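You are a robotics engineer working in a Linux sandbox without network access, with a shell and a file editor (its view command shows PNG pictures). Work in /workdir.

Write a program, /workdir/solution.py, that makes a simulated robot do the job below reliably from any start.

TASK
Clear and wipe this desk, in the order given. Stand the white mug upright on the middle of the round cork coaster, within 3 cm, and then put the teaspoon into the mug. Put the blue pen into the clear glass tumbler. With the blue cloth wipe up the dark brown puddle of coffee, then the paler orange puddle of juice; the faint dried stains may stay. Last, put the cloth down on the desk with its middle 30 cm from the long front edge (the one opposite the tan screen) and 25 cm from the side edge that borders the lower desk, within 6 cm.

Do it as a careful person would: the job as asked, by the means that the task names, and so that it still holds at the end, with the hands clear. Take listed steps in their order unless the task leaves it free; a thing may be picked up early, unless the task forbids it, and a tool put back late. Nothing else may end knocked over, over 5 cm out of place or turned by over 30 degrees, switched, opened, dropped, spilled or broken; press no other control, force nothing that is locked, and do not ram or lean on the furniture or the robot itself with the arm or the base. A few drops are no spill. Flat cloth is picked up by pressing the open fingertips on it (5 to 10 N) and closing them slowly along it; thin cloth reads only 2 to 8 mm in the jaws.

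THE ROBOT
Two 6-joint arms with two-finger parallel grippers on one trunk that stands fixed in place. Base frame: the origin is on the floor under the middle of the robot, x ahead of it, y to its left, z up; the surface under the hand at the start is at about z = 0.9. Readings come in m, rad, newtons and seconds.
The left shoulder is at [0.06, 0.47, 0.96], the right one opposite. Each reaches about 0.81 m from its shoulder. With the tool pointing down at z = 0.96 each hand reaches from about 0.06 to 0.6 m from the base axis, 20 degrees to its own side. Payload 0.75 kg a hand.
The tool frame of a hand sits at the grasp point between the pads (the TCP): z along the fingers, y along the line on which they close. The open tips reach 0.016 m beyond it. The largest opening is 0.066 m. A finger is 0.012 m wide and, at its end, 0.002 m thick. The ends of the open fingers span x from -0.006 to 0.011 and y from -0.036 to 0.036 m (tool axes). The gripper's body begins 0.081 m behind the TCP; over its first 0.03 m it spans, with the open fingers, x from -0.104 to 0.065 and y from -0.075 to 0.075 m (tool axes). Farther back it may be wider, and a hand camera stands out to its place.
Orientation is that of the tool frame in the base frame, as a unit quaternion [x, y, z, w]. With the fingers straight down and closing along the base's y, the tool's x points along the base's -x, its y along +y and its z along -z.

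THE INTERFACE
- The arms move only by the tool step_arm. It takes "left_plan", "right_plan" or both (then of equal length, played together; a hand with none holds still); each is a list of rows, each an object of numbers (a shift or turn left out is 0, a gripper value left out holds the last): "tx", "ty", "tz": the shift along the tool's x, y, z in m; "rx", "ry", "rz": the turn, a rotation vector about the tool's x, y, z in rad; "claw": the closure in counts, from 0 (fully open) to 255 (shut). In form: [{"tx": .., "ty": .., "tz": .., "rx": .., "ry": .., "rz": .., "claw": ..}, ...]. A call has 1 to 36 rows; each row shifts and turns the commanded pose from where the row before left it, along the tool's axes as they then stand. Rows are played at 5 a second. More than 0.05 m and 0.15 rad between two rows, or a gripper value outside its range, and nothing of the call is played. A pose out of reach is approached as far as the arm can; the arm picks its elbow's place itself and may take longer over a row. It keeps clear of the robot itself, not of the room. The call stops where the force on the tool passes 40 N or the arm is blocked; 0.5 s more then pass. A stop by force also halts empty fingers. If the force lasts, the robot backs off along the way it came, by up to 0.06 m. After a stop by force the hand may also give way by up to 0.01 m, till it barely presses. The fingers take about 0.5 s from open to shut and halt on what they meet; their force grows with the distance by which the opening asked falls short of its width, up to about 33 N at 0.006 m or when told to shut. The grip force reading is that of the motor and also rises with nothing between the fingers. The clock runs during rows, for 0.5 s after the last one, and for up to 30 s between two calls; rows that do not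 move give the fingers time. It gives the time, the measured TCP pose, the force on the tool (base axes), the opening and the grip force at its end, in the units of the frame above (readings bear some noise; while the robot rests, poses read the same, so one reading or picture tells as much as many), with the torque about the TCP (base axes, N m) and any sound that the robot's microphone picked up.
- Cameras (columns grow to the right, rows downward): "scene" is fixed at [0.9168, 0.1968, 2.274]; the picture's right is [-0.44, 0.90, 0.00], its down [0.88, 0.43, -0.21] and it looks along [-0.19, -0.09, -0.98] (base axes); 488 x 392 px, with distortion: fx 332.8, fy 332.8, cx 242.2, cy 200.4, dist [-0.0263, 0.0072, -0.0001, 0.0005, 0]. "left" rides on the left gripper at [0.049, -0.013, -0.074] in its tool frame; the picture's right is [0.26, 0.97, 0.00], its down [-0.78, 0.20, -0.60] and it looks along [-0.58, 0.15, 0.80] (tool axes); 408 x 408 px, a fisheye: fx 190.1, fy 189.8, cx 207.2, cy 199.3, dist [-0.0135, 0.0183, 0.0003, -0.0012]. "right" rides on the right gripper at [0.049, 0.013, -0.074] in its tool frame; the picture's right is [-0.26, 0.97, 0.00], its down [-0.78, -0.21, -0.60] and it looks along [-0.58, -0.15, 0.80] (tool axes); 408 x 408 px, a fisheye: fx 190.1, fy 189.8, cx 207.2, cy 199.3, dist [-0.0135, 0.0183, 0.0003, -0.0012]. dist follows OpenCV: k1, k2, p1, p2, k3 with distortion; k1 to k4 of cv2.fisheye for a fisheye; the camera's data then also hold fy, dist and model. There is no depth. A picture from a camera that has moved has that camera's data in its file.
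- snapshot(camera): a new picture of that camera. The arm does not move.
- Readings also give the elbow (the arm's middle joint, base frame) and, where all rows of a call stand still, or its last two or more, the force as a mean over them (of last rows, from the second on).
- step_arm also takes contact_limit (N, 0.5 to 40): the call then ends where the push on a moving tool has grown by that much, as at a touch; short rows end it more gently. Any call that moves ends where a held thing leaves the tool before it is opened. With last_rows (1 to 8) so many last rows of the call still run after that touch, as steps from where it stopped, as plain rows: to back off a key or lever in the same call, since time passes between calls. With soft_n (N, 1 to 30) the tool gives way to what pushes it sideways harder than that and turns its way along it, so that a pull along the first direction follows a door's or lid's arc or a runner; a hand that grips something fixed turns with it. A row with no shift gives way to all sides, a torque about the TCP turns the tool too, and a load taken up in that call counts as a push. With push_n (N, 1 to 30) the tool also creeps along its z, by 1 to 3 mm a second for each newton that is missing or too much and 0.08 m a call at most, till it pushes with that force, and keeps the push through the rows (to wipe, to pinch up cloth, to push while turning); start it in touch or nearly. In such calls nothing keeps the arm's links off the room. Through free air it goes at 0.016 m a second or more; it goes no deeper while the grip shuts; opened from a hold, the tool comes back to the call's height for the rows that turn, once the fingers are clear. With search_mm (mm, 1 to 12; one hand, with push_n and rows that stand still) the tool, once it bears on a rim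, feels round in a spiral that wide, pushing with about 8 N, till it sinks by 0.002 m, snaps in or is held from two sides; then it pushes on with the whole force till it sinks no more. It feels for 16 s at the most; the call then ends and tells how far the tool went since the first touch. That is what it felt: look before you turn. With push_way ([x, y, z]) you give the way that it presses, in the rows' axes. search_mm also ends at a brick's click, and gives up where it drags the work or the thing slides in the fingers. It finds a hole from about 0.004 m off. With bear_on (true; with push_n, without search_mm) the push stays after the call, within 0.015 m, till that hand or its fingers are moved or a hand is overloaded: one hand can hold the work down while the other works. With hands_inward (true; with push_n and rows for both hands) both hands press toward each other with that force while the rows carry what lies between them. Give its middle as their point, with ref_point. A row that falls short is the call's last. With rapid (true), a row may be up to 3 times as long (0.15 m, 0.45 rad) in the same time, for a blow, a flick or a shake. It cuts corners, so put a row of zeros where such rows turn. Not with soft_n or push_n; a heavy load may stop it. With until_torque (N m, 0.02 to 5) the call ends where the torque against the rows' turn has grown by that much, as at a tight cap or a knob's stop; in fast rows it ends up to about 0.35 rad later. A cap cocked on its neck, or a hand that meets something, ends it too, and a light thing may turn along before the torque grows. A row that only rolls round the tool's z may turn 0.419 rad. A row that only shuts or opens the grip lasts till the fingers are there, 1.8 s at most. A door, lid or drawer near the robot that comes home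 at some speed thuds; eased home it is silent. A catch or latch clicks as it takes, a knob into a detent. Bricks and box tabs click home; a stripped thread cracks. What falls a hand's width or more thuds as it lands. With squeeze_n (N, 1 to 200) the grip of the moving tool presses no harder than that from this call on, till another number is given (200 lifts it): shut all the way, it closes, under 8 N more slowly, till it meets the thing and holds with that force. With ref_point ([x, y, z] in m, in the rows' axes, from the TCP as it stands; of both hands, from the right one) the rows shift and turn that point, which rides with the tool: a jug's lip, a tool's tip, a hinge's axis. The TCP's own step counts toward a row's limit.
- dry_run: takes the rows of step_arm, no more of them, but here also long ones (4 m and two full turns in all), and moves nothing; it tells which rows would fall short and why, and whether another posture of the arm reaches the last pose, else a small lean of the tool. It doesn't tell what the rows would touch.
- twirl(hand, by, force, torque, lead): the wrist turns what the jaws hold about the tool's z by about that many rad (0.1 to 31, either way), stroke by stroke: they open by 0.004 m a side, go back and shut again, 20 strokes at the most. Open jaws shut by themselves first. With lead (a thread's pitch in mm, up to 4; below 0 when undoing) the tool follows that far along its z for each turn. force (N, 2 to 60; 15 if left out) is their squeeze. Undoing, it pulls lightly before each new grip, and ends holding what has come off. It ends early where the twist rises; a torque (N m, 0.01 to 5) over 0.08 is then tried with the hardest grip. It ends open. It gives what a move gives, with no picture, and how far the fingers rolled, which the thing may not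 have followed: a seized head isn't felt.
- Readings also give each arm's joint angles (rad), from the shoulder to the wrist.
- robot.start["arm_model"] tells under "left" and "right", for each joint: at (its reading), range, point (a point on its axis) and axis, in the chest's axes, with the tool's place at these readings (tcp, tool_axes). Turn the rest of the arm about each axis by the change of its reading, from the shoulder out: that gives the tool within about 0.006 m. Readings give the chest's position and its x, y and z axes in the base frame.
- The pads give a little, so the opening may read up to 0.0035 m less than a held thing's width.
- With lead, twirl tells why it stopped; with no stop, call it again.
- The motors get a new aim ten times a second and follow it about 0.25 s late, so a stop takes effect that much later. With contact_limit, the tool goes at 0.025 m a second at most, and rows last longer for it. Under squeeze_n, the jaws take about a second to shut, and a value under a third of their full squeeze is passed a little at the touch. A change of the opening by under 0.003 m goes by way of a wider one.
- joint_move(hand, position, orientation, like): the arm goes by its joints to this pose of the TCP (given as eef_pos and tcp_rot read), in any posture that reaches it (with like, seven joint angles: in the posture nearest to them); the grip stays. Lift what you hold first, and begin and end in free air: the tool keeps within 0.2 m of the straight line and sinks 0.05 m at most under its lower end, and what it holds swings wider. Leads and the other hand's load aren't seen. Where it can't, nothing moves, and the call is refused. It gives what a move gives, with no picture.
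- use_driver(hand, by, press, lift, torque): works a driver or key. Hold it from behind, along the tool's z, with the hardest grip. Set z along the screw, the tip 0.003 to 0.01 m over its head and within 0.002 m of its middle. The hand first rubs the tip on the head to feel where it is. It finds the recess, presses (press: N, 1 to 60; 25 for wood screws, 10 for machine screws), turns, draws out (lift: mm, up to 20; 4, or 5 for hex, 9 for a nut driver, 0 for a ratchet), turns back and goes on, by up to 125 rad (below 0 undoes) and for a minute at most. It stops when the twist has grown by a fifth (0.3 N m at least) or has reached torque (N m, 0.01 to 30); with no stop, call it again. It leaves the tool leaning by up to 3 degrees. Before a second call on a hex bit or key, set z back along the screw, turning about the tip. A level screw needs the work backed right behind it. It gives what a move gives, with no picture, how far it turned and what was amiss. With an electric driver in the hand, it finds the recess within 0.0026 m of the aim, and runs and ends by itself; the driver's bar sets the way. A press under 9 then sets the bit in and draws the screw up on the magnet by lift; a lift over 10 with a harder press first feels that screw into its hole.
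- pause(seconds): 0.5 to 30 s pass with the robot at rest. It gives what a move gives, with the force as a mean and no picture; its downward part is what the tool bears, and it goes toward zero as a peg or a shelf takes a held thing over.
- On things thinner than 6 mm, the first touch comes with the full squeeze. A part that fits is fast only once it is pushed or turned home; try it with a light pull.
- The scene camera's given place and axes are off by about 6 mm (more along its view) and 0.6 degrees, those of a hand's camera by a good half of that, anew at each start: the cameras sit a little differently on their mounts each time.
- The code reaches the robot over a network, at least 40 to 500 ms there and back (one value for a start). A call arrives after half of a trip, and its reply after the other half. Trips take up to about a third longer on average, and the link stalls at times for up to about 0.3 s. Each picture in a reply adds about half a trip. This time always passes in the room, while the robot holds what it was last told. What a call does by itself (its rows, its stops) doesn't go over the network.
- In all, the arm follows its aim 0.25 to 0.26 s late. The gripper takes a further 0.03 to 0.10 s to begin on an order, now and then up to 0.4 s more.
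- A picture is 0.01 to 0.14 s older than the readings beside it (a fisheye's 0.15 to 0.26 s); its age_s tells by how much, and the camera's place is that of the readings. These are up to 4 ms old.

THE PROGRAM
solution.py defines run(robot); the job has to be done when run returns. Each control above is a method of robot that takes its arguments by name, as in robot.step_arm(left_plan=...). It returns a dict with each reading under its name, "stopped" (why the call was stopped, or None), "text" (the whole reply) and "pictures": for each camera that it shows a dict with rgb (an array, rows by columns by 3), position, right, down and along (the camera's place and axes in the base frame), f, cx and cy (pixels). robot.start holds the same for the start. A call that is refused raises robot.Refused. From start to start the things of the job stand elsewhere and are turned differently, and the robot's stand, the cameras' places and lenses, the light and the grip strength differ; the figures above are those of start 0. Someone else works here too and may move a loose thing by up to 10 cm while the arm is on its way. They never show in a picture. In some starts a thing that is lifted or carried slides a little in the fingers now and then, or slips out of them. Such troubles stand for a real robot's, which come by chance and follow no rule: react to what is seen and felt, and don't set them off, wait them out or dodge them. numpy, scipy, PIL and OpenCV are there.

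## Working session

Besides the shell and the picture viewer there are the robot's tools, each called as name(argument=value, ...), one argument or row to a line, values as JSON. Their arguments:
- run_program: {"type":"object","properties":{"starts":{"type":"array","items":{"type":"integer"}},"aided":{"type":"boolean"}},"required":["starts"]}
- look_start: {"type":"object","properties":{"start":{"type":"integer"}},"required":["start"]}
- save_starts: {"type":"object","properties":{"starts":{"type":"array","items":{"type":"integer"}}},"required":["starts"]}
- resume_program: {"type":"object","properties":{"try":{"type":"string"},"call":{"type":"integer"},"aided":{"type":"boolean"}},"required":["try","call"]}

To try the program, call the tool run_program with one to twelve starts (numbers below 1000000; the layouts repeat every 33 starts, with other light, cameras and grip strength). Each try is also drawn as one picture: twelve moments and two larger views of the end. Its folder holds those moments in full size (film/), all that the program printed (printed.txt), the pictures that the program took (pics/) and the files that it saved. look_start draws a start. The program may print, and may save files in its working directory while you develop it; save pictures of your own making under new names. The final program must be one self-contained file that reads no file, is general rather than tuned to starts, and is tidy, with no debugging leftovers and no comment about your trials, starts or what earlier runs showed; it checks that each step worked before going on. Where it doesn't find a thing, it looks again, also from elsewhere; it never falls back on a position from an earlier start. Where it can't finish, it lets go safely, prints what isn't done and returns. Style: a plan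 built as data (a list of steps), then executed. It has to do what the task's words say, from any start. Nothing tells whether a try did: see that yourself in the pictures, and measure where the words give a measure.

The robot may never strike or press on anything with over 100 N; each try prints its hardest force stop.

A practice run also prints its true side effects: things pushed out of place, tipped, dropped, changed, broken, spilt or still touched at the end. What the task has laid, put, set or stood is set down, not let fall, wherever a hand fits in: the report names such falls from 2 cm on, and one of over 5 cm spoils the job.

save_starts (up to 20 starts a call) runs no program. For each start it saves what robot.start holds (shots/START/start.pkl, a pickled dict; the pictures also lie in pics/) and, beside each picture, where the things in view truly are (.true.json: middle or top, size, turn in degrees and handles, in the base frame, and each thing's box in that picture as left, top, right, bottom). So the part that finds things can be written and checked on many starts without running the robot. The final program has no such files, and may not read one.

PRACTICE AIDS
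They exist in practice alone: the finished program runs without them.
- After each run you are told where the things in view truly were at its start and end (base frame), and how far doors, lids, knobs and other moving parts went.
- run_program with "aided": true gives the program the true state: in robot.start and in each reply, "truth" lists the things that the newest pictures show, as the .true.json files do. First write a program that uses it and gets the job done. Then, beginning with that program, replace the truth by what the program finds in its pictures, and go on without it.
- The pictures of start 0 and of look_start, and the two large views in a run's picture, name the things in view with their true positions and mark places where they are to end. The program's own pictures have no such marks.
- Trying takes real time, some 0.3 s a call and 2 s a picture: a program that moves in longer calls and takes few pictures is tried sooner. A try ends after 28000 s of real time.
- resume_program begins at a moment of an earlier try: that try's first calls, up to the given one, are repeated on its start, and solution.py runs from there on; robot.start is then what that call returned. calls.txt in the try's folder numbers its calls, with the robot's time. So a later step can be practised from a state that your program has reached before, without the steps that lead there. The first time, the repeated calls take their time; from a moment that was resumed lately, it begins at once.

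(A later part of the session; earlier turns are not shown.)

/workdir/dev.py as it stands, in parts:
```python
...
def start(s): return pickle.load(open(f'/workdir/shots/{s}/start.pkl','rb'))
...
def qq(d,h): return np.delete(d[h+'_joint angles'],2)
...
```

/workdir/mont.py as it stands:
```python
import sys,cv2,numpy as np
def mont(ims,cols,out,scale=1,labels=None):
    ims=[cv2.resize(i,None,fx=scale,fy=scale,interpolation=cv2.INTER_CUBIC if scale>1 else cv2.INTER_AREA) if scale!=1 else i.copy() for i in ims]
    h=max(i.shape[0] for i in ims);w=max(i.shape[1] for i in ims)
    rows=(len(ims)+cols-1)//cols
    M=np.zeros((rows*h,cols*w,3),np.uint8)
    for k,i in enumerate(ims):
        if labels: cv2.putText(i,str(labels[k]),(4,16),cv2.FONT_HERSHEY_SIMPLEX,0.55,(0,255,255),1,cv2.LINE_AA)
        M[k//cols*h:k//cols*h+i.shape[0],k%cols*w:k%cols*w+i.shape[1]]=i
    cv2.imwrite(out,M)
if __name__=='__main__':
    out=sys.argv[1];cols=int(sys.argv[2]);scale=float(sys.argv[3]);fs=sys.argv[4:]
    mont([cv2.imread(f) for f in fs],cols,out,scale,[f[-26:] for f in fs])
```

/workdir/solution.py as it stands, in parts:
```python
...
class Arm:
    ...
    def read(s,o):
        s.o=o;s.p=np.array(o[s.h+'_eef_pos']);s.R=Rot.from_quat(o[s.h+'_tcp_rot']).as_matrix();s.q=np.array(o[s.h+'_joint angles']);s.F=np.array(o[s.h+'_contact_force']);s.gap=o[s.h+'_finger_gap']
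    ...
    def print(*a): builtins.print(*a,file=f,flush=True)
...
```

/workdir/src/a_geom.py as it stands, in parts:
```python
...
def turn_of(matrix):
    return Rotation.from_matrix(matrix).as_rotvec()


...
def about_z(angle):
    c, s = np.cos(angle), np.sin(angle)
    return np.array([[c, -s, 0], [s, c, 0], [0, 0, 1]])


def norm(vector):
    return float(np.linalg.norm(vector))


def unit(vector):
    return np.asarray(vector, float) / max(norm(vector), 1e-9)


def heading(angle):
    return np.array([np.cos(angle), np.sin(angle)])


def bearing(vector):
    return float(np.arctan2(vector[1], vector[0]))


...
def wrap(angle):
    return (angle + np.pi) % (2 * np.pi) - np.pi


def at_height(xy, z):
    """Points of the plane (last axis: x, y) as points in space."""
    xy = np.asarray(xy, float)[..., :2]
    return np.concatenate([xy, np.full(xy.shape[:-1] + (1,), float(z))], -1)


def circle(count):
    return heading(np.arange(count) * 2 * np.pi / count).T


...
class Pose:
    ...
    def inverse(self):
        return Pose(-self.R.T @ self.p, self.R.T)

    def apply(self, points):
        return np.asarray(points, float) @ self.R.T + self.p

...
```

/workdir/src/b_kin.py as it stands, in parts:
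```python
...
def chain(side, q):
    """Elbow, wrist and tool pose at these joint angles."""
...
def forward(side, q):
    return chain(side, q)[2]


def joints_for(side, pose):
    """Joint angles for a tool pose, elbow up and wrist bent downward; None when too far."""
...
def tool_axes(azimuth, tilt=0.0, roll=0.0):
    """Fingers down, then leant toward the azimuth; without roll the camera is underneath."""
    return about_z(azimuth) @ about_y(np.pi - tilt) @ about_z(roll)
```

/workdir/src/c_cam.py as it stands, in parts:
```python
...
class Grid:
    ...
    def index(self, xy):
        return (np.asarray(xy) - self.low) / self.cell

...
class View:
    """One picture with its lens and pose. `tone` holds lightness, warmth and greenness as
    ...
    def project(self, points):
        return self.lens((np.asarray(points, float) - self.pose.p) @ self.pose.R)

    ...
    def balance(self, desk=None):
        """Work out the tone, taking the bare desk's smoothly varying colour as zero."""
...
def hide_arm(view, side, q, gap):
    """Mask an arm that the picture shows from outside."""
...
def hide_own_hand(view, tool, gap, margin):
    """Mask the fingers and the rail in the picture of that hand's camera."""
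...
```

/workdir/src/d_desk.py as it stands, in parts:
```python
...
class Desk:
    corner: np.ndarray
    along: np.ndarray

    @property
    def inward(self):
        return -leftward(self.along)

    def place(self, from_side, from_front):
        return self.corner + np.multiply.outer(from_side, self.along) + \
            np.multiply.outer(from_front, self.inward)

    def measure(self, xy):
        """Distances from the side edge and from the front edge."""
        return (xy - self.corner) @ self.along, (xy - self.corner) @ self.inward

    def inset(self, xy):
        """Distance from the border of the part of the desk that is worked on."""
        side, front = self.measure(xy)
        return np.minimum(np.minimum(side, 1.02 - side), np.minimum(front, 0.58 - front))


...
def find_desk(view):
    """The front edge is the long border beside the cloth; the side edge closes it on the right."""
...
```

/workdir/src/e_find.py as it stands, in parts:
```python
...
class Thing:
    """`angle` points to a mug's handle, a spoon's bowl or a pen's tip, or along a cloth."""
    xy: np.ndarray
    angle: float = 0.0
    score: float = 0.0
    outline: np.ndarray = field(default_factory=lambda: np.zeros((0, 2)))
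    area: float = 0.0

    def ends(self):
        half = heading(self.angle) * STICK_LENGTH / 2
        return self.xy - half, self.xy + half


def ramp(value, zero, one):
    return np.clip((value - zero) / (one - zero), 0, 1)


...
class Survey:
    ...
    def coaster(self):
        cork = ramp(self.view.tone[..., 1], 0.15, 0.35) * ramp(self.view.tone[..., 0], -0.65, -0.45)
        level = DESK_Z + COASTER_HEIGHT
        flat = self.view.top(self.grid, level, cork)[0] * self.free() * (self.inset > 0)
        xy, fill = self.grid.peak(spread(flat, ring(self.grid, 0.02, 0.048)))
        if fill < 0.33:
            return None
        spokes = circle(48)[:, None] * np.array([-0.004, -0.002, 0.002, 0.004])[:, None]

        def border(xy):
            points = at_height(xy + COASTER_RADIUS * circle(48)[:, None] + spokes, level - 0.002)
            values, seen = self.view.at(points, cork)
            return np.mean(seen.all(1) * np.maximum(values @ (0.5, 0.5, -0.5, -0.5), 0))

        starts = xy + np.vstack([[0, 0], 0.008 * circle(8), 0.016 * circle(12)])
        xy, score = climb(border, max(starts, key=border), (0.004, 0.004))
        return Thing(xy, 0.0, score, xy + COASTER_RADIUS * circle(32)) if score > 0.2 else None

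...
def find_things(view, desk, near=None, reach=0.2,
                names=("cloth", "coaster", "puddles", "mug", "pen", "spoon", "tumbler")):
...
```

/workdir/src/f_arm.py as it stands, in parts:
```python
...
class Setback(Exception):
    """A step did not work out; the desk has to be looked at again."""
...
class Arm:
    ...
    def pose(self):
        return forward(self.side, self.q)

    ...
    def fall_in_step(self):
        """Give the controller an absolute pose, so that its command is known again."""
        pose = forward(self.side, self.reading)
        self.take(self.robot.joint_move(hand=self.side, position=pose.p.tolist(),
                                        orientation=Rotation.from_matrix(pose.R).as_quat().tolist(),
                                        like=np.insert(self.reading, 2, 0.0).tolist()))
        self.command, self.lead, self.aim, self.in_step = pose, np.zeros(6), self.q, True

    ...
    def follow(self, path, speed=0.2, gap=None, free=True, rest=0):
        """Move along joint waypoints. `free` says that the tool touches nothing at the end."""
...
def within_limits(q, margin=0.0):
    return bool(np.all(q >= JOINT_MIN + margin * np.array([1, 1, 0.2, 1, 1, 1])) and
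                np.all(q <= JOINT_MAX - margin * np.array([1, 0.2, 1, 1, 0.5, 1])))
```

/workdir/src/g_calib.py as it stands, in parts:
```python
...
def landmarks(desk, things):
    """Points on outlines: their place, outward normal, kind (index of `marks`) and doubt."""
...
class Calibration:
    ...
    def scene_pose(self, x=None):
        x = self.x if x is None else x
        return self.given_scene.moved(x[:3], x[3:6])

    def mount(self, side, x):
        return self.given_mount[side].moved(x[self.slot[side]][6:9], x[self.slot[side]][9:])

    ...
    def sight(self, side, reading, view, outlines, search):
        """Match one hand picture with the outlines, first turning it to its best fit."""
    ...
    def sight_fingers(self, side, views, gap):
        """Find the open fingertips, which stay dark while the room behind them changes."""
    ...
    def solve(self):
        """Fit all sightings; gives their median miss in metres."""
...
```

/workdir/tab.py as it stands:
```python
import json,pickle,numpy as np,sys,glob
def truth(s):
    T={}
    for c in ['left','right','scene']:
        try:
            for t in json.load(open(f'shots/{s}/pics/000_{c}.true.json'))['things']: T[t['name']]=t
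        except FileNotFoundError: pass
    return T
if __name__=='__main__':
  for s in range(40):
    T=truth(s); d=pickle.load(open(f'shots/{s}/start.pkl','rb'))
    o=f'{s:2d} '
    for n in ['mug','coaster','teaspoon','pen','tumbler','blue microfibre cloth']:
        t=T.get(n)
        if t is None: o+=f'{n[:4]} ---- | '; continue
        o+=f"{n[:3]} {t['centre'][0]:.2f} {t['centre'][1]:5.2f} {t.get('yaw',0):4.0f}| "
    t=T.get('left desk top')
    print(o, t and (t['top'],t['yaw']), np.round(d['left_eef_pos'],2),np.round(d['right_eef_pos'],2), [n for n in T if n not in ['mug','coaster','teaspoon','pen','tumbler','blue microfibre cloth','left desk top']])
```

```bash
cd /workdir; cat > src/h_room.py <<'E'
# ---------------------------------------------------------------------------------------------
# Keeping clear of the room
# ---------------------------------------------------------------------------------------------
BODY_POINTS = np.array([[x, y, z] for x, reach in ((-0.104, 0.04), (-0.06, 0.04), (-0.03, 0.075),
                                                   (0.03, 0.075), (0.065, 0.03))
                        for y in np.linspace(-reach, reach, 5) for z in (-0.081, -0.115)] +
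                       [[0.062, y, -0.066] for y in (-0.02, 0, 0.02)])
LOOSE_HEIGHT = 0.15


def finger_points(gap):
    tip, root = np.split(FINGER_TIP, 2)
    shape = np.vstack([tip + share * (root - tip) for share in (0, 0.3, 0.65, 1)]) + (0, gap / 2, 0)
    return np.vstack([shape, shape * (1, -1, 1)])


class Room:
    """The desk's top, its two screens, and upright posts that stand for the things on it."""

    def __init__(self, desk, things, without=()):
        self.desk, posts = desk, [(9.0, 9.0, 0.0, 0.0)]
        for name, thing in things.items():
            if name in without:
                continue
            if name in ("mug", "tumbler"):
                posts.append((*thing.xy, MUG_RADIUS, MUG_HEIGHT))
                if thing.filled:
                    posts.append((*thing.xy, 0.06, LOOSE_HEIGHT))
            if name == "mug":
                posts.append((*(thing.xy + 0.06 * heading(thing.angle)), 0.018, 0.085))
            elif name in ("pen", "spoon"):
                posts += [(*xy, 0.008, 0.012) for xy in np.linspace(*thing.ends(), 8)]
            elif name == "cloth":
                posts += [(*(xy + 0.02 * unit(thing.xy - xy)), 0.02, 0.03) for xy in thing.outline[::12]]
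        self.posts = np.array(posts)

    def gaps(self, points):
        """How far points are from the screens and posts."""
        z = points[:, 2] - DESK_Z
        beside = np.linalg.norm(points[:, None, :2] - self.posts[:, :2], axis=-1) - self.posts[:, 2]
        above = z[:, None] - self.posts[:, 3]
        posts = np.where(np.minimum(beside, above) > 0, np.hypot(beside, above), np.maximum(beside, above))
        side, front = self.desk.measure(points[:, :2])
        divider = np.linalg.norm(np.maximum([np.abs(side + 0.03) - 0.035, 0.42 - front, z - 0.18], 0), axis=0)
        return np.min([posts.min(1), divider, 0.75 - front, np.hypot(np.maximum(0.97 - side, 0),
                                                                    np.maximum(z - 0.3, 0))], 0)

    def clearance(self, side, q, gap, load=None, touching=False):
        """The least distance of an arm from the room. `load` holds points in tool axes;
        with `touching`, the fingers and the load may come down to the desk's top."""
        elbow, wrist, tool = chain(side, q)
        links = np.vstack([np.linspace(elbow, wrist, 7), tool.apply([(0, 0, -0.16)])])
        low = finger_points(gap) if load is None else np.vstack([finger_points(gap), load])
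        points = np.vstack([links, tool.apply(BODY_POINTS), tool.apply(low)])
        heights = points[:, 2] - DESK_Z
        if touching:
            heights[-len(low):] = 1.0
        distances = np.minimum(self.gaps(points), heights)
        return float(min(distances[:len(links)].min() - 0.04, distances[len(links):].min()))

    def route(self, side, start, end, gap, load=None, margin=0.035):
        """Joint waypoints from one posture to another, arched as high as it takes."""
        shares = np.linspace(0, 1, 25)
        ends = [self.clearance(side, q, gap, load) for q in (start, end)]
        wanted = np.minimum(margin, np.minimum(ends[0] + 0.1 * shares, ends[1] + 0.1 * shares[::-1]) - 0.003)
        best, best_slack = None, -np.inf
        for arch in (0.0, 0.08, 0.16, 0.3, 0.45, 0.6):
            path = start + shares[:, None] * (end - start)
            path[:, 1] -= arch * np.sin(np.pi * shares).clip(0) ** 0.6
            slack = min(self.clearance(side, q, gap, load) - least for q, least in zip(path, wanted))
            if slack >= 0:
                return path
            if slack > best_slack:
                best, best_slack = path, slack
        if best_slack < -0.5 * margin:
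            raise Setback(f"no free way for the {side} arm")
        return best


E
python - <<'E'
import re
s=open('/workdir/src/e_find.py').read()
s=s.replace("    area: float = 0.0\n","    area: float = 0.0\n    filled: bool = False\n")
open('/workdir/src/e_find.py','w').write(s)
s=open('/workdir/src/d_desk.py').read()
s=s.replace("""    along: np.ndarray
""","""    along: np.ndarray
    corner_seen: bool = False
""")
s=s.replace("""< 0.45:
        return None
    desk.corner = desk.place(spots[end], 0.0)
""","""< 0.45:
        return Desk(desk.place(-0.14, 0.0), desk.along)
    desk = Desk(desk.place(spots[end], 0.0), desk.along, True)
""")
open('/workdir/src/d_desk.py','w').write(s)
E
cat > src/j_cell.py <<'E'
# ---------------------------------------------------------------------------------------------
# The robot with what it knows of the desk
# ---------------------------------------------------------------------------------------------
FOLDED = np.array([0.0, -0.55, 1.5, 0.0, 2.0, 0.0])
SIGHTING_POSES = ((0.28, -0.35, 1.16, 0.0), (0.42, 0.25, 1.14, -0.9), (0.52, 0.0, 1.13, 0.9),
                  (0.36, 0.0, 1.24, 0.0), (0.50, -0.25, 1.16, -0.5), (0.30, 0.35, 1.13, 0.7))


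class Cell:
    def __init__(self, robot):
        self.robot = robot
        self.arms = {side: Arm(robot, side) for side in SHOULDER}
        self.calibration = Calibration(self.arms, View(robot.start["pictures"]["scene"]).pose)
        self.desk, self.things, self.scene = None, {}, None

    def room(self, *without):
        return Room(self.desk, self.things, without)

    def scene_view(self, picture=None):
        view = View(picture or self.robot.snapshot(camera="scene")["pictures"]["scene"])
        view.pose = self.calibration.scene_pose()
        for arm in self.arms.values():
            hide_arm(view, arm.side, arm.q, arm.gap)
        return view.balance(self.desk)

    def hand_view(self, arm, margin=5):
        view = View(self.robot.snapshot(camera=arm.side)["pictures"][arm.side])
        view.pose = arm.pose @ arm.mount
        hide_own_hand(view, arm.pose, arm.gap, margin)
        return view.balance(self.desk)

    def travel(self, arm, q, gap=None, load=None, without=(), speed=0.25):
        room = self.room(*without)
        arm.follow(room.route(arm.side, arm.q, q, max(arm.gap, gap or 0), load)[1:], speed, gap, rest=1)

    def parking(self, side):
        """The folded posture that hides the least of the work from the scene camera."""
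        eye = self.calibration.scene_pose().p
        spots = self.desk.place(*np.meshgrid(np.arange(-0.05, 0.9, 0.05), np.arange(-0.03, 0.36, 0.05)))

        def hidden(q):
            elbow, wrist, tool = chain(side, q)
            parts = np.vstack([np.linspace(elbow, wrist, 4), tool.apply([(0, 0, -0.1), (0, 0, 0)])])
            shadows = eye[:2] + (parts - eye)[:, :2] * ((DESK_Z - eye[2]) / (parts[:, 2:] - eye[2]))
            apart = np.linalg.norm(spots.reshape(-1, 1, 2) - shadows, axis=-1).min(1)
            return ramp(apart, 0.2, 0.08).sum() + 0.5 * abs(q[0] - 0.4)

        return min((np.r_[swing, FOLDED[1:]] for swing in np.arange(-1.0, 1.7, 0.2)), key=hidden)

    def park(self, *arms):
        for arm in arms or self.arms.values():
            q = self.parking(arm.side)
            if np.abs(arm.q - q).max() > 0.25:
                self.travel(arm, q)

    def map_scene(self):
        """Find the desk and the things in the last scene picture."""
        self.scene.pose = self.calibration.scene_pose()
        desk = find_desk(self.scene)
        if desk is not None and (desk.corner_seen or not (self.desk and self.desk.corner_seen)):
            self.desk = desk
        if self.desk is None:
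            raise Setback("the desk is not in sight")
        self.things = find_things(self.scene.balance(self.desk), self.desk)

    def sighting_postures(self, side):
        """Postures from which the hand's camera sees the outlines on the desk in varied ways."""
        middle = self.desk.place(0.3 if self.desk.measure(SHOULDER[side][:2])[0] < 0.3 else 0.55, 0.1)
        toward, room, postures = bearing(middle - SHOULDER[side][:2]), self.room(), []
        targets = [self.desk.place(0.15, 0.08), self.things.get("coaster", Thing(middle)).xy, middle]
        for i, (radius, swing, z, roll) in enumerate(SIGHTING_POSES):
            p = at_height(SHOULDER[side][:2] + radius * heading(toward + swing), z)
            look = at_height(targets[i % 3], DESK_Z) - p
            aimed = tool_axes(bearing(look), max(np.arctan2(norm(look[:2]), -look[2]) - 0.15, 0))
            spin = np.arange(-np.pi, np.pi, 0.3)
            options = [q for q in (joints_for(side, Pose(p, aimed @ about_z(a))) for a in spin)
                       if q is not None and within_limits(q, 0.1) and abs(q[3]) < 1.6
                       and room.clearance(side, q, FULL_GAP) > 0.07]
            if options:
                postures.append(min(options, key=lambda q: abs(wrap(
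                    turn_of(aimed.T @ forward(side, q).R)[2] - roll)) + 0.4 * abs(q[5])))
        return postures

    def calibrate(self, arm):
        outlines, shots = landmarks(self.desk, self.things), []
        postures = self.sighting_postures(arm.side)
        while postures:
            postures.sort(key=lambda q: np.abs(q - arm.q).sum())
            self.travel(arm, postures.pop(0), FULL_GAP)
            shots.append((arm.reading, self.hand_view(arm, 10)))
        self.calibration.sight_fingers(arm.side, [view for _, view in shots], arm.gap)
        for reading, view in shots:
            self.calibration.sight(arm.side, reading, view, outlines, 8)
        miss = self.calibration.solve()
        self.map_scene()
        return miss


E
cat > mk.py <<'E'
"""python mk.py [exp/file.py] : concatenates src (+ dev recorder + experiment) into solution.py"""
import sys,glob
src=''.join(open(f).read() for f in sorted(glob.glob('/workdir/src/*.py')))
if len(sys.argv)>1:
    src+=''.join('\n'+open(f).read() for f in sys.argv[1:])+'\n'+open('/workdir/exp/recorder.py').read()
open('/workdir/solution.py','w').write(src.rstrip()+'\n')
compile(src,'s','exec')
E
cat > exp/recorder.py <<'E'
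import pickle as _pk, traceback as _tb, builtins as _bi
np.set_printoptions(precision=4,suppress=True,linewidth=220)
_f=[None]
def log(*a):
    if _f[0] is None: _f[0]=open('log.txt','w')
    _bi.print(*a,file=_f[0],flush=True)
class _Rec:
    def __init__(s,r): s.r=r;s.start=r.start;s.Refused=r.Refused;s.calls=[('start',{},r.start)];s.truth={t['name']:t for t in r.start.get('truth',[])};s.t=0
    def __getattr__(s,n):
        def f(**k):
            o=getattr(s.r,n)(**k);s.calls.append((n,k,o));s.t=o.get('t',s.t)
            for t in o.get('truth') or []: s.truth[t['name']]=t
            if o.get('stopped'): log('  !! call',len(s.calls)-1,n,o['stopped'])
            return o
        return f
_run=run
def run(robot):
    global REC
    REC=r=_Rec(robot)
    try: _run(r)
    except Exception: log(_tb.format_exc());_bi.print(_tb.format_exc()[-800:])
    finally: _pk.dump(r.calls,open('calls.pkl','wb'))
E
cat > exp/e1.py <<'E'
def cmp(cell,T):
    o=''
    for k,n in (('mug','mug'),('coaster','coaster'),('spoon','teaspoon'),('pen','pen'),('tumbler','tumbler')):
        if k in cell.things and n in T:
            c=np.array(T[n]['centre'][:2])-(0.019*heading(np.radians(T[n]['yaw'])) if k=='mug' else 0)
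            o+=f' {k} {np.round((cell.things[k].xy-c)*1e3,1)}'
        else: o+=f' {k} --'
    log(o)
def run(robot):
    cell=Cell(robot)
    _f0=Arm.follow
    def fol(s,path,*a,**k):
        _f0(s,path,*a,**k);log('  t',REC.t,s.side,'err mm',np.round((s.pose.p-forward(s.side,s.aim).p)*1e3,1),'dq',np.round((s.q-s.aim)*1e3),s.rising*1,'F',s.force)
    Arm.follow=fol
    cell.scene=cell.scene_view(robot.start['pictures']['scene']);cell.map_scene();cmp(cell,robot.truth);log(cell.desk)
    for a in cell.arms.values():
        r0=a.reading;a.fall_in_step();log('step',REC.t,a.reading-r0)
    cell.park()
    cell.scene=cell.scene_view();cell.map_scene();cmp(cell,robot.truth);log(cell.desk)
    for s in ('right','left'):
        a=cell.arms[s]
        log('miss',cell.calibrate(a),len(cell.calibration.sightings),np.degrees(a.offsets));cmp(cell,robot.truth)
        r0=a.reading;a.fall_in_step();log('step',REC.t,a.reading-r0, np.round((a.pose.p-forward(s,a.aim).p)*1e3,1))
        cell.park(a)
    R,L=cell.arms['right'],cell.arms['left']
    cell.travel(L,joints_for('left',Pose(np.array([0.3,0.2,1.25]),tool_axes(-np.pi/2+0.3,1.0))))
    for roll in (0,np.pi/2,-1.0):
        cell.travel(R,joints_for('right',Pose(np.array([0.38,-0.08,1.12]),tool_axes(0.3,0.0,roll))))
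        cell.hand_view(L)
    cell.park()
E
python mk.py exp/e1.py && python - <<'E'
exec(open('/workdir/dev.py').read())
print(chain('right',FOLDED))
print(joints_for('left',Pose(np.array([0.3,0.2,1.25]),tool_axes(-np.pi/2+0.3,1.0))))
for roll in (0,np.pi/2,-1.0): print(joints_for('right',Pose(np.array([0.38,-0.08,1.12]),tool_axes(0.3,0.0,roll))))
class R: pass
for s in (0,1,9,24,25,5):
    r=R();r.start=start(s);c=Cell(r);c.scene=c.scene_view(r.start['pictures']['scene']);c.map_scene()
    print(s,c.desk,list(c.things),c.parking('left')[0],c.parking('right')[0])
    for h in ('right','left'): print(np.round(c.sighting_postures(h),2))
E
```

```text
(array([-0.046 , -0.47  ,  1.2469]), array([ 0.198 , -0.47  ,  1.4214]), Pose(p=array([ 0.2361, -0.47  ,  1.225 ]), R=array([[-0.9817,  0.    ,  0.1904],
       [ 0.    ,  1.    ,  0.    ],
       [-0.1904,  0.    , -0.9817]])))
[ 0.5211 -0.4062  1.6409  0.6771  1.1558 -0.7795]
None
None
None
0 Desk(corner=array([ 0.0626, -0.2547]), along=array([0.712 , 0.7022]), corner_seen=False) ['cloth', 'coaster', 'coffee', 'juice', 'mug', 'pen', 'spoon', 'tumbler'] 0.3999999999999997 0.3999999999999997
[[ 0.3  -0.19  1.49  0.36  1.92 -1.55]
 [ 1.5   0.1   1.4  -0.83  1.6   0.45]
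 [ 0.67  0.34  0.81 -0.06  1.63 -0.29]
 [ 1.59 -0.37  1.81 -0.54  1.49  1.98]]
[[ 0.65 -0.68  2.06  0.67  1.18 -0.78]
 [ 0.15 -0.14  1.71  0.81  1.16 -0.17]
 [ 0.72  0.51  0.6   0.    1.77 -0.76]
 [ 0.33 -0.05  1.21  0.8   1.8  -1.07]
 [ 1.11  0.11  1.25 -0.37  1.18  1.02]
 [-0.09 -0.52  2.05  0.78  1.26 -1.98]]
1 Desk(corner=array([ 0.1007, -0.2394]), along=array([0.7072, 0.707 ]), corner_seen=True) ['cloth', 'coaster', 'coffee', 'juice', 'mug', 'pen', 'spoon', 'tumbler'] 0.3999999999999997 0.3999999999999997
[[ 0.24 -0.25  1.55  0.39  1.84 -1.35]
 [ 1.42  0.13  1.31 -0.72  1.65  0.41]
 [ 1.59 -0.41  1.88 -0.6   1.43  1.96]]
[[ 0.59 -0.67  2.05  0.67  1.19 -0.78]
 [ 0.04 -0.02  1.59  0.9   1.38 -0.38]
 [ 0.66  0.43  0.75 -0.    1.64 -0.76]
 [ 0.27 -0.05  1.2   0.79  1.81 -1.07]
 [ 0.92  0.1   1.24 -0.03  1.17  0.49]
 [-0.15 -0.53  2.06  0.8   1.25 -1.98]]
9 Desk(corner=array([0.5216, 0.233 ]), along=array([-0.7058,  0.7084]), corner_seen=True) ['cloth', 'coaster', 'coffee', 'juice', 'mug', 'pen', 'spoon', 'tumbler'] 0.9999999999999996 0.3999999999999997
[[ 0.47 -0.79  2.21  0.8   0.97 -0.79]
 [ 1.71 -0.35  2.05 -0.96  0.56  0.06]
 [ 1.26 -0.02  1.67  0.    0.49  0.76]
 [ 1.41 -0.43  1.64 -0.32  1.08  0.25]
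 [ 0.76 -0.02  1.63  0.96  0.83 -1.6 ]
 [ 2.15 -0.66  2.29 -1.09  1.06  2.14]]
[[-1.09 -0.16  1.58  0.71  1.96 -1.66]
 [-1.49  0.41  0.84  0.62  2.1  -0.74]
 [-1.49 -0.08  1.45  0.23  1.93 -2.61]]
24 Desk(corner=array([ 0.3026, -0.7573]), along=array([-0.0095,  1.    ]), corner_seen=True) ['cloth', 'coaster', 'coffee', 'juice', 'mug', 'pen', 'spoon', 'tumbler'] 0.3999999999999997 0.3999999999999997
[[-0.27 -0.29  1.54 -0.06  1.77  0.33]
 [ 0.38 -0.01  1.36 -0.18  1.43 -0.26]
 [ 0.6  -0.19  1.58 -0.33  1.76  2.32]]
[]
25 Desk(corner=array([ 0.1654, -0.1682]), along=array([0.7034, 0.7108]), corner_seen=True) ['cloth', 'coaster', 'coffee', 'juice', 'mug', 'pen', 'spoon', 'tumbler'] 0.3999999999999997 0.3999999999999997
[[ 0.13 -0.38  1.71  0.53  1.65 -1.09]
 [ 1.47  0.09  1.43 -0.86  1.57  0.46]
 [ 0.64  0.26  0.96 -0.1   1.49 -0.22]
 [ 1.65 -0.5   2.02 -0.74  1.29  1.96]]
[[ 0.44 -0.63  2.01  0.66  1.26 -0.81]
 [-0.13 -0.02  1.62  0.97  1.38 -0.44]
 [ 0.51  0.39  0.83  0.    1.57 -0.76]
 [ 0.13  0.    1.12  0.78  1.88 -1.11]
 [ 0.73  0.03  1.37  0.09  1.    0.32]
 [-0.31 -0.54  2.08  0.81  1.24 -1.99]]
5 Desk(corner=array([ 0.184 , -0.1624]), along=array([0.7074, 0.7068]), corner_seen=True) ['cloth', 'coaster', 'coffee', 'juice', 'mug', 'pen', 'spoon', 'tumbler'] 0.3999999999999997 0.3999999999999997
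[[ 0.1  -0.4   1.74  0.55  1.62 -1.06]
 [ 1.47  0.03  1.52 -0.91  1.48  0.44]
 [ 0.83  0.62  0.41 -0.    1.91  0.76]
 [ 0.62  0.14  1.17 -0.09  1.25 -0.28]
 [ 1.64 -0.51  2.03 -0.76  1.28  1.97]]
[[ 0.42 -0.64  2.01  0.65  1.24 -0.79]
 [-0.14 -0.07  1.68  0.97  1.29 -0.39]
 [ 0.49  0.33  0.93  0.    1.47 -0.76]
 [ 0.11 -0.01  1.13  0.77  1.87 -1.1 ]
 [ 0.76  0.02  1.41 -0.05  0.95  0.52]
 [-0.34 -0.55  2.09  0.83  1.22 -1.99]]
```

```bash
cd /workdir; python - <<'E'
s=open('src/j_cell.py').read()
a=s.index('SIGHTING_POSES = ');b=s.index('class Cell')
s=s[:a]+'\n\n'+s[b:]
a=s.index('    def sighting_postures');b=s.index('    def calibrate')
s=s[:a]+'''    def sighting_postures(self, arm, outlines, count=6):
        """Varied postures from which the hand's camera sees much of the outlines."""
        points, _, kinds, _ = outlines
        swing = MIRROR[arm.side] * bearing(points.mean(0) - SHOULDER[arm.side])
        room, options = self.room(), []
        for q in np.random.default_rng(0).uniform((swing - 0.9, -0.6, 0.7, -0.9, 0.8, -1.7),
                                                  (swing + 0.9, 0.6, 2.2, 0.9, 2.0, 1.7), (2500, 6)):
            tool = forward(arm.side, q)
            if 1.08 < tool.p[2] < 1.24 and room.clearance(arm.side, q, FULL_GAP) > 0.07:
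                rays = tool.inverse().apply(points) - arm.mount.p
                length = np.linalg.norm(rays, axis=1)
                shown = (rays @ unit((-0.1, 0, 1)) > 0.87 * length) * ramp(length, 0.75, 0.3)
                options.append((np.sqrt(np.bincount(kinds, shown, 3)) @ (1.5, 1, 0.5), q))
        good = [q for _, q in sorted(options, key=lambda option: -option[0])[:60]]
        chosen = good[:1]
        while 0 < len(chosen) < count:
            chosen.append(max(good, key=lambda q: min(norm((q - c) * (2, 2, 1, 1, 1.5, 0.5)) for c in chosen)))
        return chosen

'''+s[b:]
s=s.replace("self.sighting_postures(arm.side)","self.sighting_postures(arm, outlines)")
open('src/j_cell.py','w').write(s)
s=open('exp/e1.py').read()
s=s.replace("np.array([0.38,-0.08,1.12]),tool_axes(0.3,0.0,roll)","np.array([0.36,-0.12,1.1]),tool_axes(0.8,0.0,roll)").replace("(0,np.pi/2,-1.0)","(0.5,2.0,-1.0)")
open('exp/e1.py','w').write(s)
E
python mk.py exp/e1.py && python - <<'E'
exec(open('/workdir/dev.py').read())
for roll in (0,np.pi/2,-1.0): print(joints_for('right',Pose(np.array([0.36,-0.12,1.1]),tool_axes(0.8,0.0,roll))))
class R: pass
for s in (0,9,24):
    r=R();r.start=start(s);c=Cell(r);c.scene=c.scene_view(r.start['pictures']['scene']);c.map_scene()
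    for h in ('right','left'): t=time.time();print(np.round(c.sighting_postures(c.arms[h],landmarks(c.desk,c.things)),2),time.time()-t)
E
```

```text
[ 0.8622  0.4108  0.8596 -0.      1.8711  0.0622]
[ 0.8622  0.4108  0.8596 -0.      1.8711  1.633 ]
[ 0.8622  0.4108  0.8596 -0.      1.8711 -0.9378]
[[ 1.64 -0.57  2.15 -0.69  1.32  0.65]
 [ 0.1   0.19  1.03  0.73  1.99 -1.54]
 [ 1.48  0.39  1.12 -0.75  1.5  -1.58]
 [ 0.74 -0.47  1.9   0.27  1.05 -1.57]
 [ 0.78  0.1   1.14  0.15  1.59  1.53]
 [ 0.16 -0.31  1.91  0.61  1.27  1.07]] 0.2874174118041992
[[ 0.36 -0.22  1.77  0.72  1.21 -0.89]
 [ 1.9   0.47  0.82 -0.76  1.81  1.  ]
 [ 1.48 -0.38  1.97 -0.76  0.91 -1.13]
 [ 1.24  0.27  0.82  0.21  1.66 -1.7 ]
 [ 0.98 -0.09  1.68  0.55  0.94  1.68]
 [ 1.03  0.26  1.04 -0.49  1.48  1.26]] 0.26439738273620605
[[ 0.88  0.53  0.87  0.48  0.82 -0.9 ]
 [ 1.89  0.39  1.12 -0.75  1.5  -1.58]
 [ 1.28  0.03  1.3  -0.66  1.11  1.44]
 [ 0.61  0.05  1.63  0.76  1.    1.64]
 [ 1.14 -0.13  1.41  0.18  1.14 -1.53]
 [ 0.64  0.58  0.79  0.46  1.04  1.57]] 0.28504467010498047
[[ 0.28  0.07  1.13 -0.16  1.78  0.43]
 [-1.09 -0.1   1.72  0.73  1.94 -0.4 ]
 [ 0.06 -0.53  2.05 -0.03  1.15 -1.19]
 [-0.35  0.39  0.72  0.76  1.97 -1.19]
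 [-0.32 -0.32  1.94  0.58  1.38  1.62]
 [ 0.62 -0.47  2.01 -0.75  1.92 -0.22]] 0.27136945724487305
[[-0.23 -0.48  1.73 -0.07  1.57  0.57]
 [ 0.97 -0.16  1.22 -0.44  1.96 -1.49]
 [-0.09  0.49  0.83 -0.4   1.96  1.54]
 [ 0.89 -0.57  2.15 -0.69  1.32  0.65]
 [-0.64 -0.06  1.64  0.55  1.73 -1.57]
 [ 0.04  0.12  1.39 -0.28  1.86 -1.12]] 0.2858281135559082
[] 0.28722262382507324
```

```bash
cd /workdir; ls src exp; tail -5 solution.py; ls -t runs | head -3
```

```text
exp:
base0.py
cam0.py
divider.py
e1.py
evalscene.py
kin0.py
recorder.py
reg.pkl
reg0.py
t.py

src:
a_geom.py
b_kin.py
c_cam.py
d_desk.py
e_find.py
f_arm.py
g_calib.py
h_room.py
j_cell.py
    global REC
    REC=r=_Rec(robot)
    try: _run(r)
    except Exception: log(_tb.format_exc());_bi.print(_tb.format_exc()[-800:])
    finally: _pk.dump(r.calls,open('calls.pkl','wb'))
007_start0
004_start1
004_start0
```

run_program(
  starts=[0],
  aided=true,
)

```text
start 0: the program ran to its end; ended at 123 s after 43 calls; force stops 0; side effects: none; picture: runs/008_start0/film.png
truly, at the start (base frame, m): mug middle [0.38, -0.101, 0.947], turned -45.0 degrees; coaster middle [0.61, -0.099, 0.903], turned -141.0 degrees; teaspoon middle [0.443, 0.03, 0.907], turned -83.0 degrees; pen middle [0.57, 0.092, 0.905], turned -45.0 degrees; tumbler middle [0.616, 0.161, 0.946], turned -164.0 degrees; blue microfibre cloth middle [0.372, -0.322, 0.909], its own corners [[0.486, -0.306, 0.903], [0.461, -0.317, 0.925], [0.458, -0.321, 0.928], [0.485, -0.307, 0.901]], 14% lying open; left desk top top [0.891, -0.184, 0.9], turned -135.0 degrees
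truly, at the end (base frame, m): mug middle [0.38, -0.101, 0.947], turned -45.0 degrees; coaster middle [0.61, -0.099, 0.903], turned -141.0 degrees; teaspoon middle [0.443, 0.03, 0.907], turned -83.0 degrees; pen middle [0.57, 0.092, 0.905], turned -45.0 degrees; tumbler middle [0.616, 0.161, 0.946], turned -164.0 degrees; blue microfibre cloth middle [0.372, -0.322, 0.909], its own corners [[0.486, -0.306, 0.903], [0.461, -0.317, 0.925], [0.458, -0.321, 0.928], [0.485, -0.307, 0.901]], 14% lying open; left desk top top [0.891, -0.184, 0.9], turned -135.0 degrees
```

```bash
cd /workdir; cat runs/008_start0/log.txt; ls runs/008_start0/pics; python mont.py v/a.png 5 0.75 runs/008_start0/pics/*{left,right}.png
```

```text
 mug [-20.8  -1.9] coaster [-19.8  -1.5] spoon [-20.3  -6.3] pen [-18.  -1.] tumbler [-16.8  -1.5]
Desk(corner=array([ 0.0626, -0.2547]), along=array([0.712 , 0.7022]), corner_seen=False)
step 2.2 [-0.002  0.     0.     0.002  0.     0.   ]
step 3.3 [ 0.     0.     0.001  0.001 -0.001 -0.001]
  t 5.5 left err mm [ 1.8  0.4 -3.6] dq [-4.  5. 10. -2. -2. -2.] [1 0 0 1 1 1] F [ 4.3  0.7 -6.9]
  t 8.0 right err mm [ 1.8  1.5 -3.4] dq [ 7.  7.  8. -3. -3.  7.] [0 0 1 1 1 0] F [ 5.6  5.2 11.2]
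 mug [-20.9  -1.7] coaster [-19.8  -1.8] spoon [-20.3  -5.8] pen [-17.3  -1.3] tumbler [-16.8  -1.8]
Desk(corner=array([ 0.0775, -0.2399]), along=array([0.712 , 0.7022]), corner_seen=True)
  t 14.6 right err mm [ 3.4 -2.6 -0.4] dq [-8.  5. -4. -2. -3. -0.] [0 1 1 1 0 1] F [0.5 0.7 6.2]
  t 17.5 right err mm [ 1.6 -0.2 -2.2] dq [-2.  5. -1. -2.  1.  3.] [1 1 0 0 1 1] F [-10.8 -12.3 -13.3]
  t 23.6 right err mm [-1.3  0.9 -1. ] dq [ 2.  5. -3.  6.  1. -4.] [1 0 1 0 0 0] F [ 1.  10.4  5.7]
  t 30.1 right err mm [ 1.5  0.  -0.8] dq [ -4.   1.  -0.   2.  -2. -12.] [0 1 0 0 1 0] F [ -3.2 -20.2  -7.6]
  t 36.1 right err mm [-1.9  2.1 -1.5] dq [ 9. -3.  7. -8. -2. -0.] [0 0 0 1 1 1] F [ 1.8  0.9 -7.3]
  t 39.6 right err mm [ 1.4 -1.6 -1.7] dq [-3.  0.  3. -6. -1.  4.] [1 0 1 0 0 0] F [9.6 5.3 8. ]
miss 0.0014474370577781835 6 [-0.8268 -0.8924  0.6518  2.6696  0.2043  3.8647]
 mug [-1.4  3. ] coaster [-4.9  3. ] spoon [-4.9 -2.3] pen [-0.6 -0.5] tumbler [-4.4  1.5]
step 42.7 [ 0.    -0.001  0.003 -0.003 -0.001  0.   ] [0. 0. 0.]
  t 48.2 right err mm [ 0.6 -0.5 -0.7] dq [ 1.  0.  2. -4. -1.  1.] [0 0 0 0 1 1] F [ 2.8 -1.  -7.6]
  t 52.7 left err mm [ 1.1 -0.1 -1.4] dq [ 3.  2. -1. -9. -3.  1.] [1 1 0 1 0 0] F [-8.9  5.8 -3.7]
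  t 57.6 left err mm [ 2.1 -0.4 -2.9] dq [-3. -1. 11. -3. -9. -4.] [1 1 0 0 1 0] F [ -5.9  16.8 -12.5]
  t 68.5 left err mm [-0.3 -2.6  4.1] dq [  1.  -0.  -6.   6. -12.  -6.] [0 1 0 1 0 1] F [-1.7  2.4  2. ]
  t 74.6 left err mm [-2.3 -1.4  0.5] dq [ -0.  11. -26.  11.  10.   5.] [1 1 0 0 1 0] F [1.4 1.7 0.8]
  t 77.5 left err mm [ 2.8  1.5 -7. ] dq [-1. 10.  6. -6. 14. 14.] [0 0 1 0 0 1] F [ -5.9 -15.6   3.2]
  t 83.6 left err mm [-1.5  0.4  0.7] dq [ 2. -5.  3.  5. -4.  3.] [0 0 1 1 0 0] F [ -0.6 -13.6   5.4]
miss 0.0015656219687168738 12 [-0.0266 -0.0182 -0.0092  0.5211 -0.8296  0.6128]
 mug [0.4 1.9] coaster [-3.6  0.8] spoon [-3.1 -4.2] pen [-0.1 -1.7] tumbler [-2.6 -0.7]
step 87.0 [-0.002  0.     0.002  0.002  0.     0.   ] [0. 0. 0.]
  t 93.7 left err mm [0.2 1.1 3. ] dq [ -6.  -3.  -8.   0.  -2. -13.] [0 0 0 1 1 1] F [ 2.1 -2.2 -6.6]
  t 97.5 left err mm [-2.1  2.5  3.9] dq [-2. -8. -7. -7.  8. -4.] [1 1 1 1 0 0] F [0.1 1.4 4.3]
  t 100.6 right err mm [-0.9  2.7  0.6] dq [  1.  -4.   4.  12. -12.  -6.] [1 1 0 1 0 1] F [-14.2 -16.8 -13.7]
  t 105.9 right err mm [-0.8  1.6  2.5] dq [ 3. -3. -4.  3. -3. -3.] [1 1 0 0 1 1] F [ -9.5 -11.3  -6.7]
  t 114.3 right err mm [-2.6  0.6 -3.6] dq [5. 4. 6. 2. 6. 9.] [1 1 1 0 1 0] F [-0.8 -0.3  2.6]
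  t 118.8 left err mm [-0.6 -0.2 -1. ] dq [10. -3.  6. -7. -2.  9.] [0 0 0 0 1 1] F [ 2.6 -3.2 -4.3]
  t 123.1 right err mm [-1.7  1.6  0.7] dq [13. -7.  3. -0. -5. 24.] [0 0 1 0 1 1] F [6.3 5.  9.8]
000_left.json
000_left.png
000_right.json
000_right.png
000_scene.json
000_scene.png
006_scene.json
006_scene.png
009_right.json
009_right.png
011_right.json
011_right.png
014_right.json
014_right.png
017_right.json
017_right.png
020_right.json
020_right.png
022_right.json
022_right.png
028_left.json
028_left.png
031_left.json
031_left.png
035_left.json
035_left.png
038_left.json
038_left.png
040_left.json
040_left.png
043_left.json
043_left.png
050_left.json
050_left.png
052_left.json
052_left.png
056_left.json
056_left.png
```

View /workdir/v/a.png

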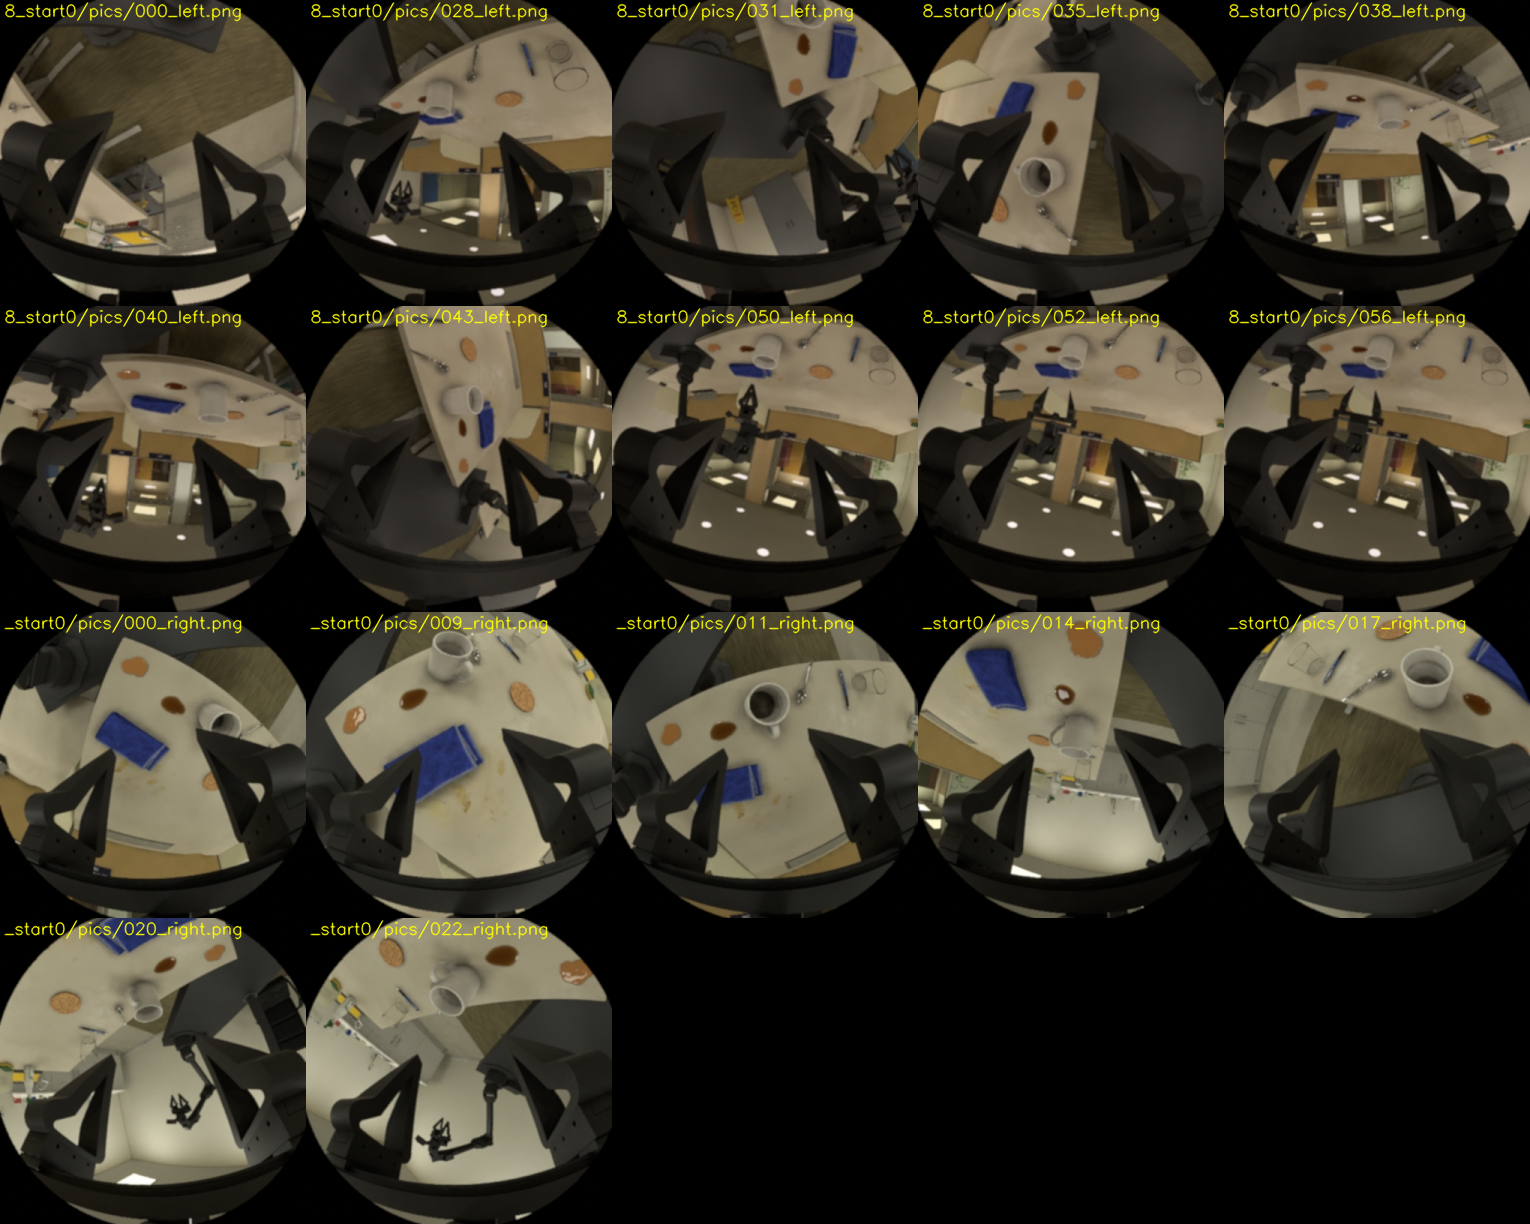

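```bash
cd /workdir; cat >> dev.py <<'E'

def calls(run): return pickle.load(open(f'/workdir/runs/{run}/calls.pkl','rb'))
def state_at(C,i):
    for n,k,o in C[i::-1]:
        if 'left_eef_pos' in o: return o
E
python - <<'E'
exec(open('/workdir/dev.py').read())
C=calls('008_start0');ims=[]
idx=[i for i,c in enumerate(C) if c[0]=='snapshot' and c[1]['camera']=='left'][-3:]
off=np.radians([-0.8268,-0.8924,0.6518,2.6696,0.2043,3.8647]);offl=np.radians([-0.0266,-0.0182,-0.0092,0.5211,-0.8296,0.6128])
for i in idx[:2]:
    o=state_at(C,i);v=View(C[i][2]['pictures']['left'])
    v.pose=forward('left',qq(o,'left')+offl)@(forward('left',qq(o,'left')).inverse()@v.pose)
    T=forward('right',qq(o,'right')+off);S=6
    im=cv2.resize(np.clip(v.rgb[...,::-1]*2.2,0,255).astype(np.uint8),None,fx=S,fy=S,interpolation=cv2.INTER_CUBIC)
    for p in (v.project(T.apply(np.vstack([BODY_POINTS,finger_points(0.066)])))+.5)*S: cv2.circle(im,tuple(map(int,p)),2,(0,255,0),-1)
    c=(v.project(T.apply((0,0,-0.06)))*S).astype(int);ims.append(im[c[1]-330:c[1]+330,c[0]-380:c[0]+380])
mont(ims,2,'v/a.png')
E
```

```text
(no output)
```

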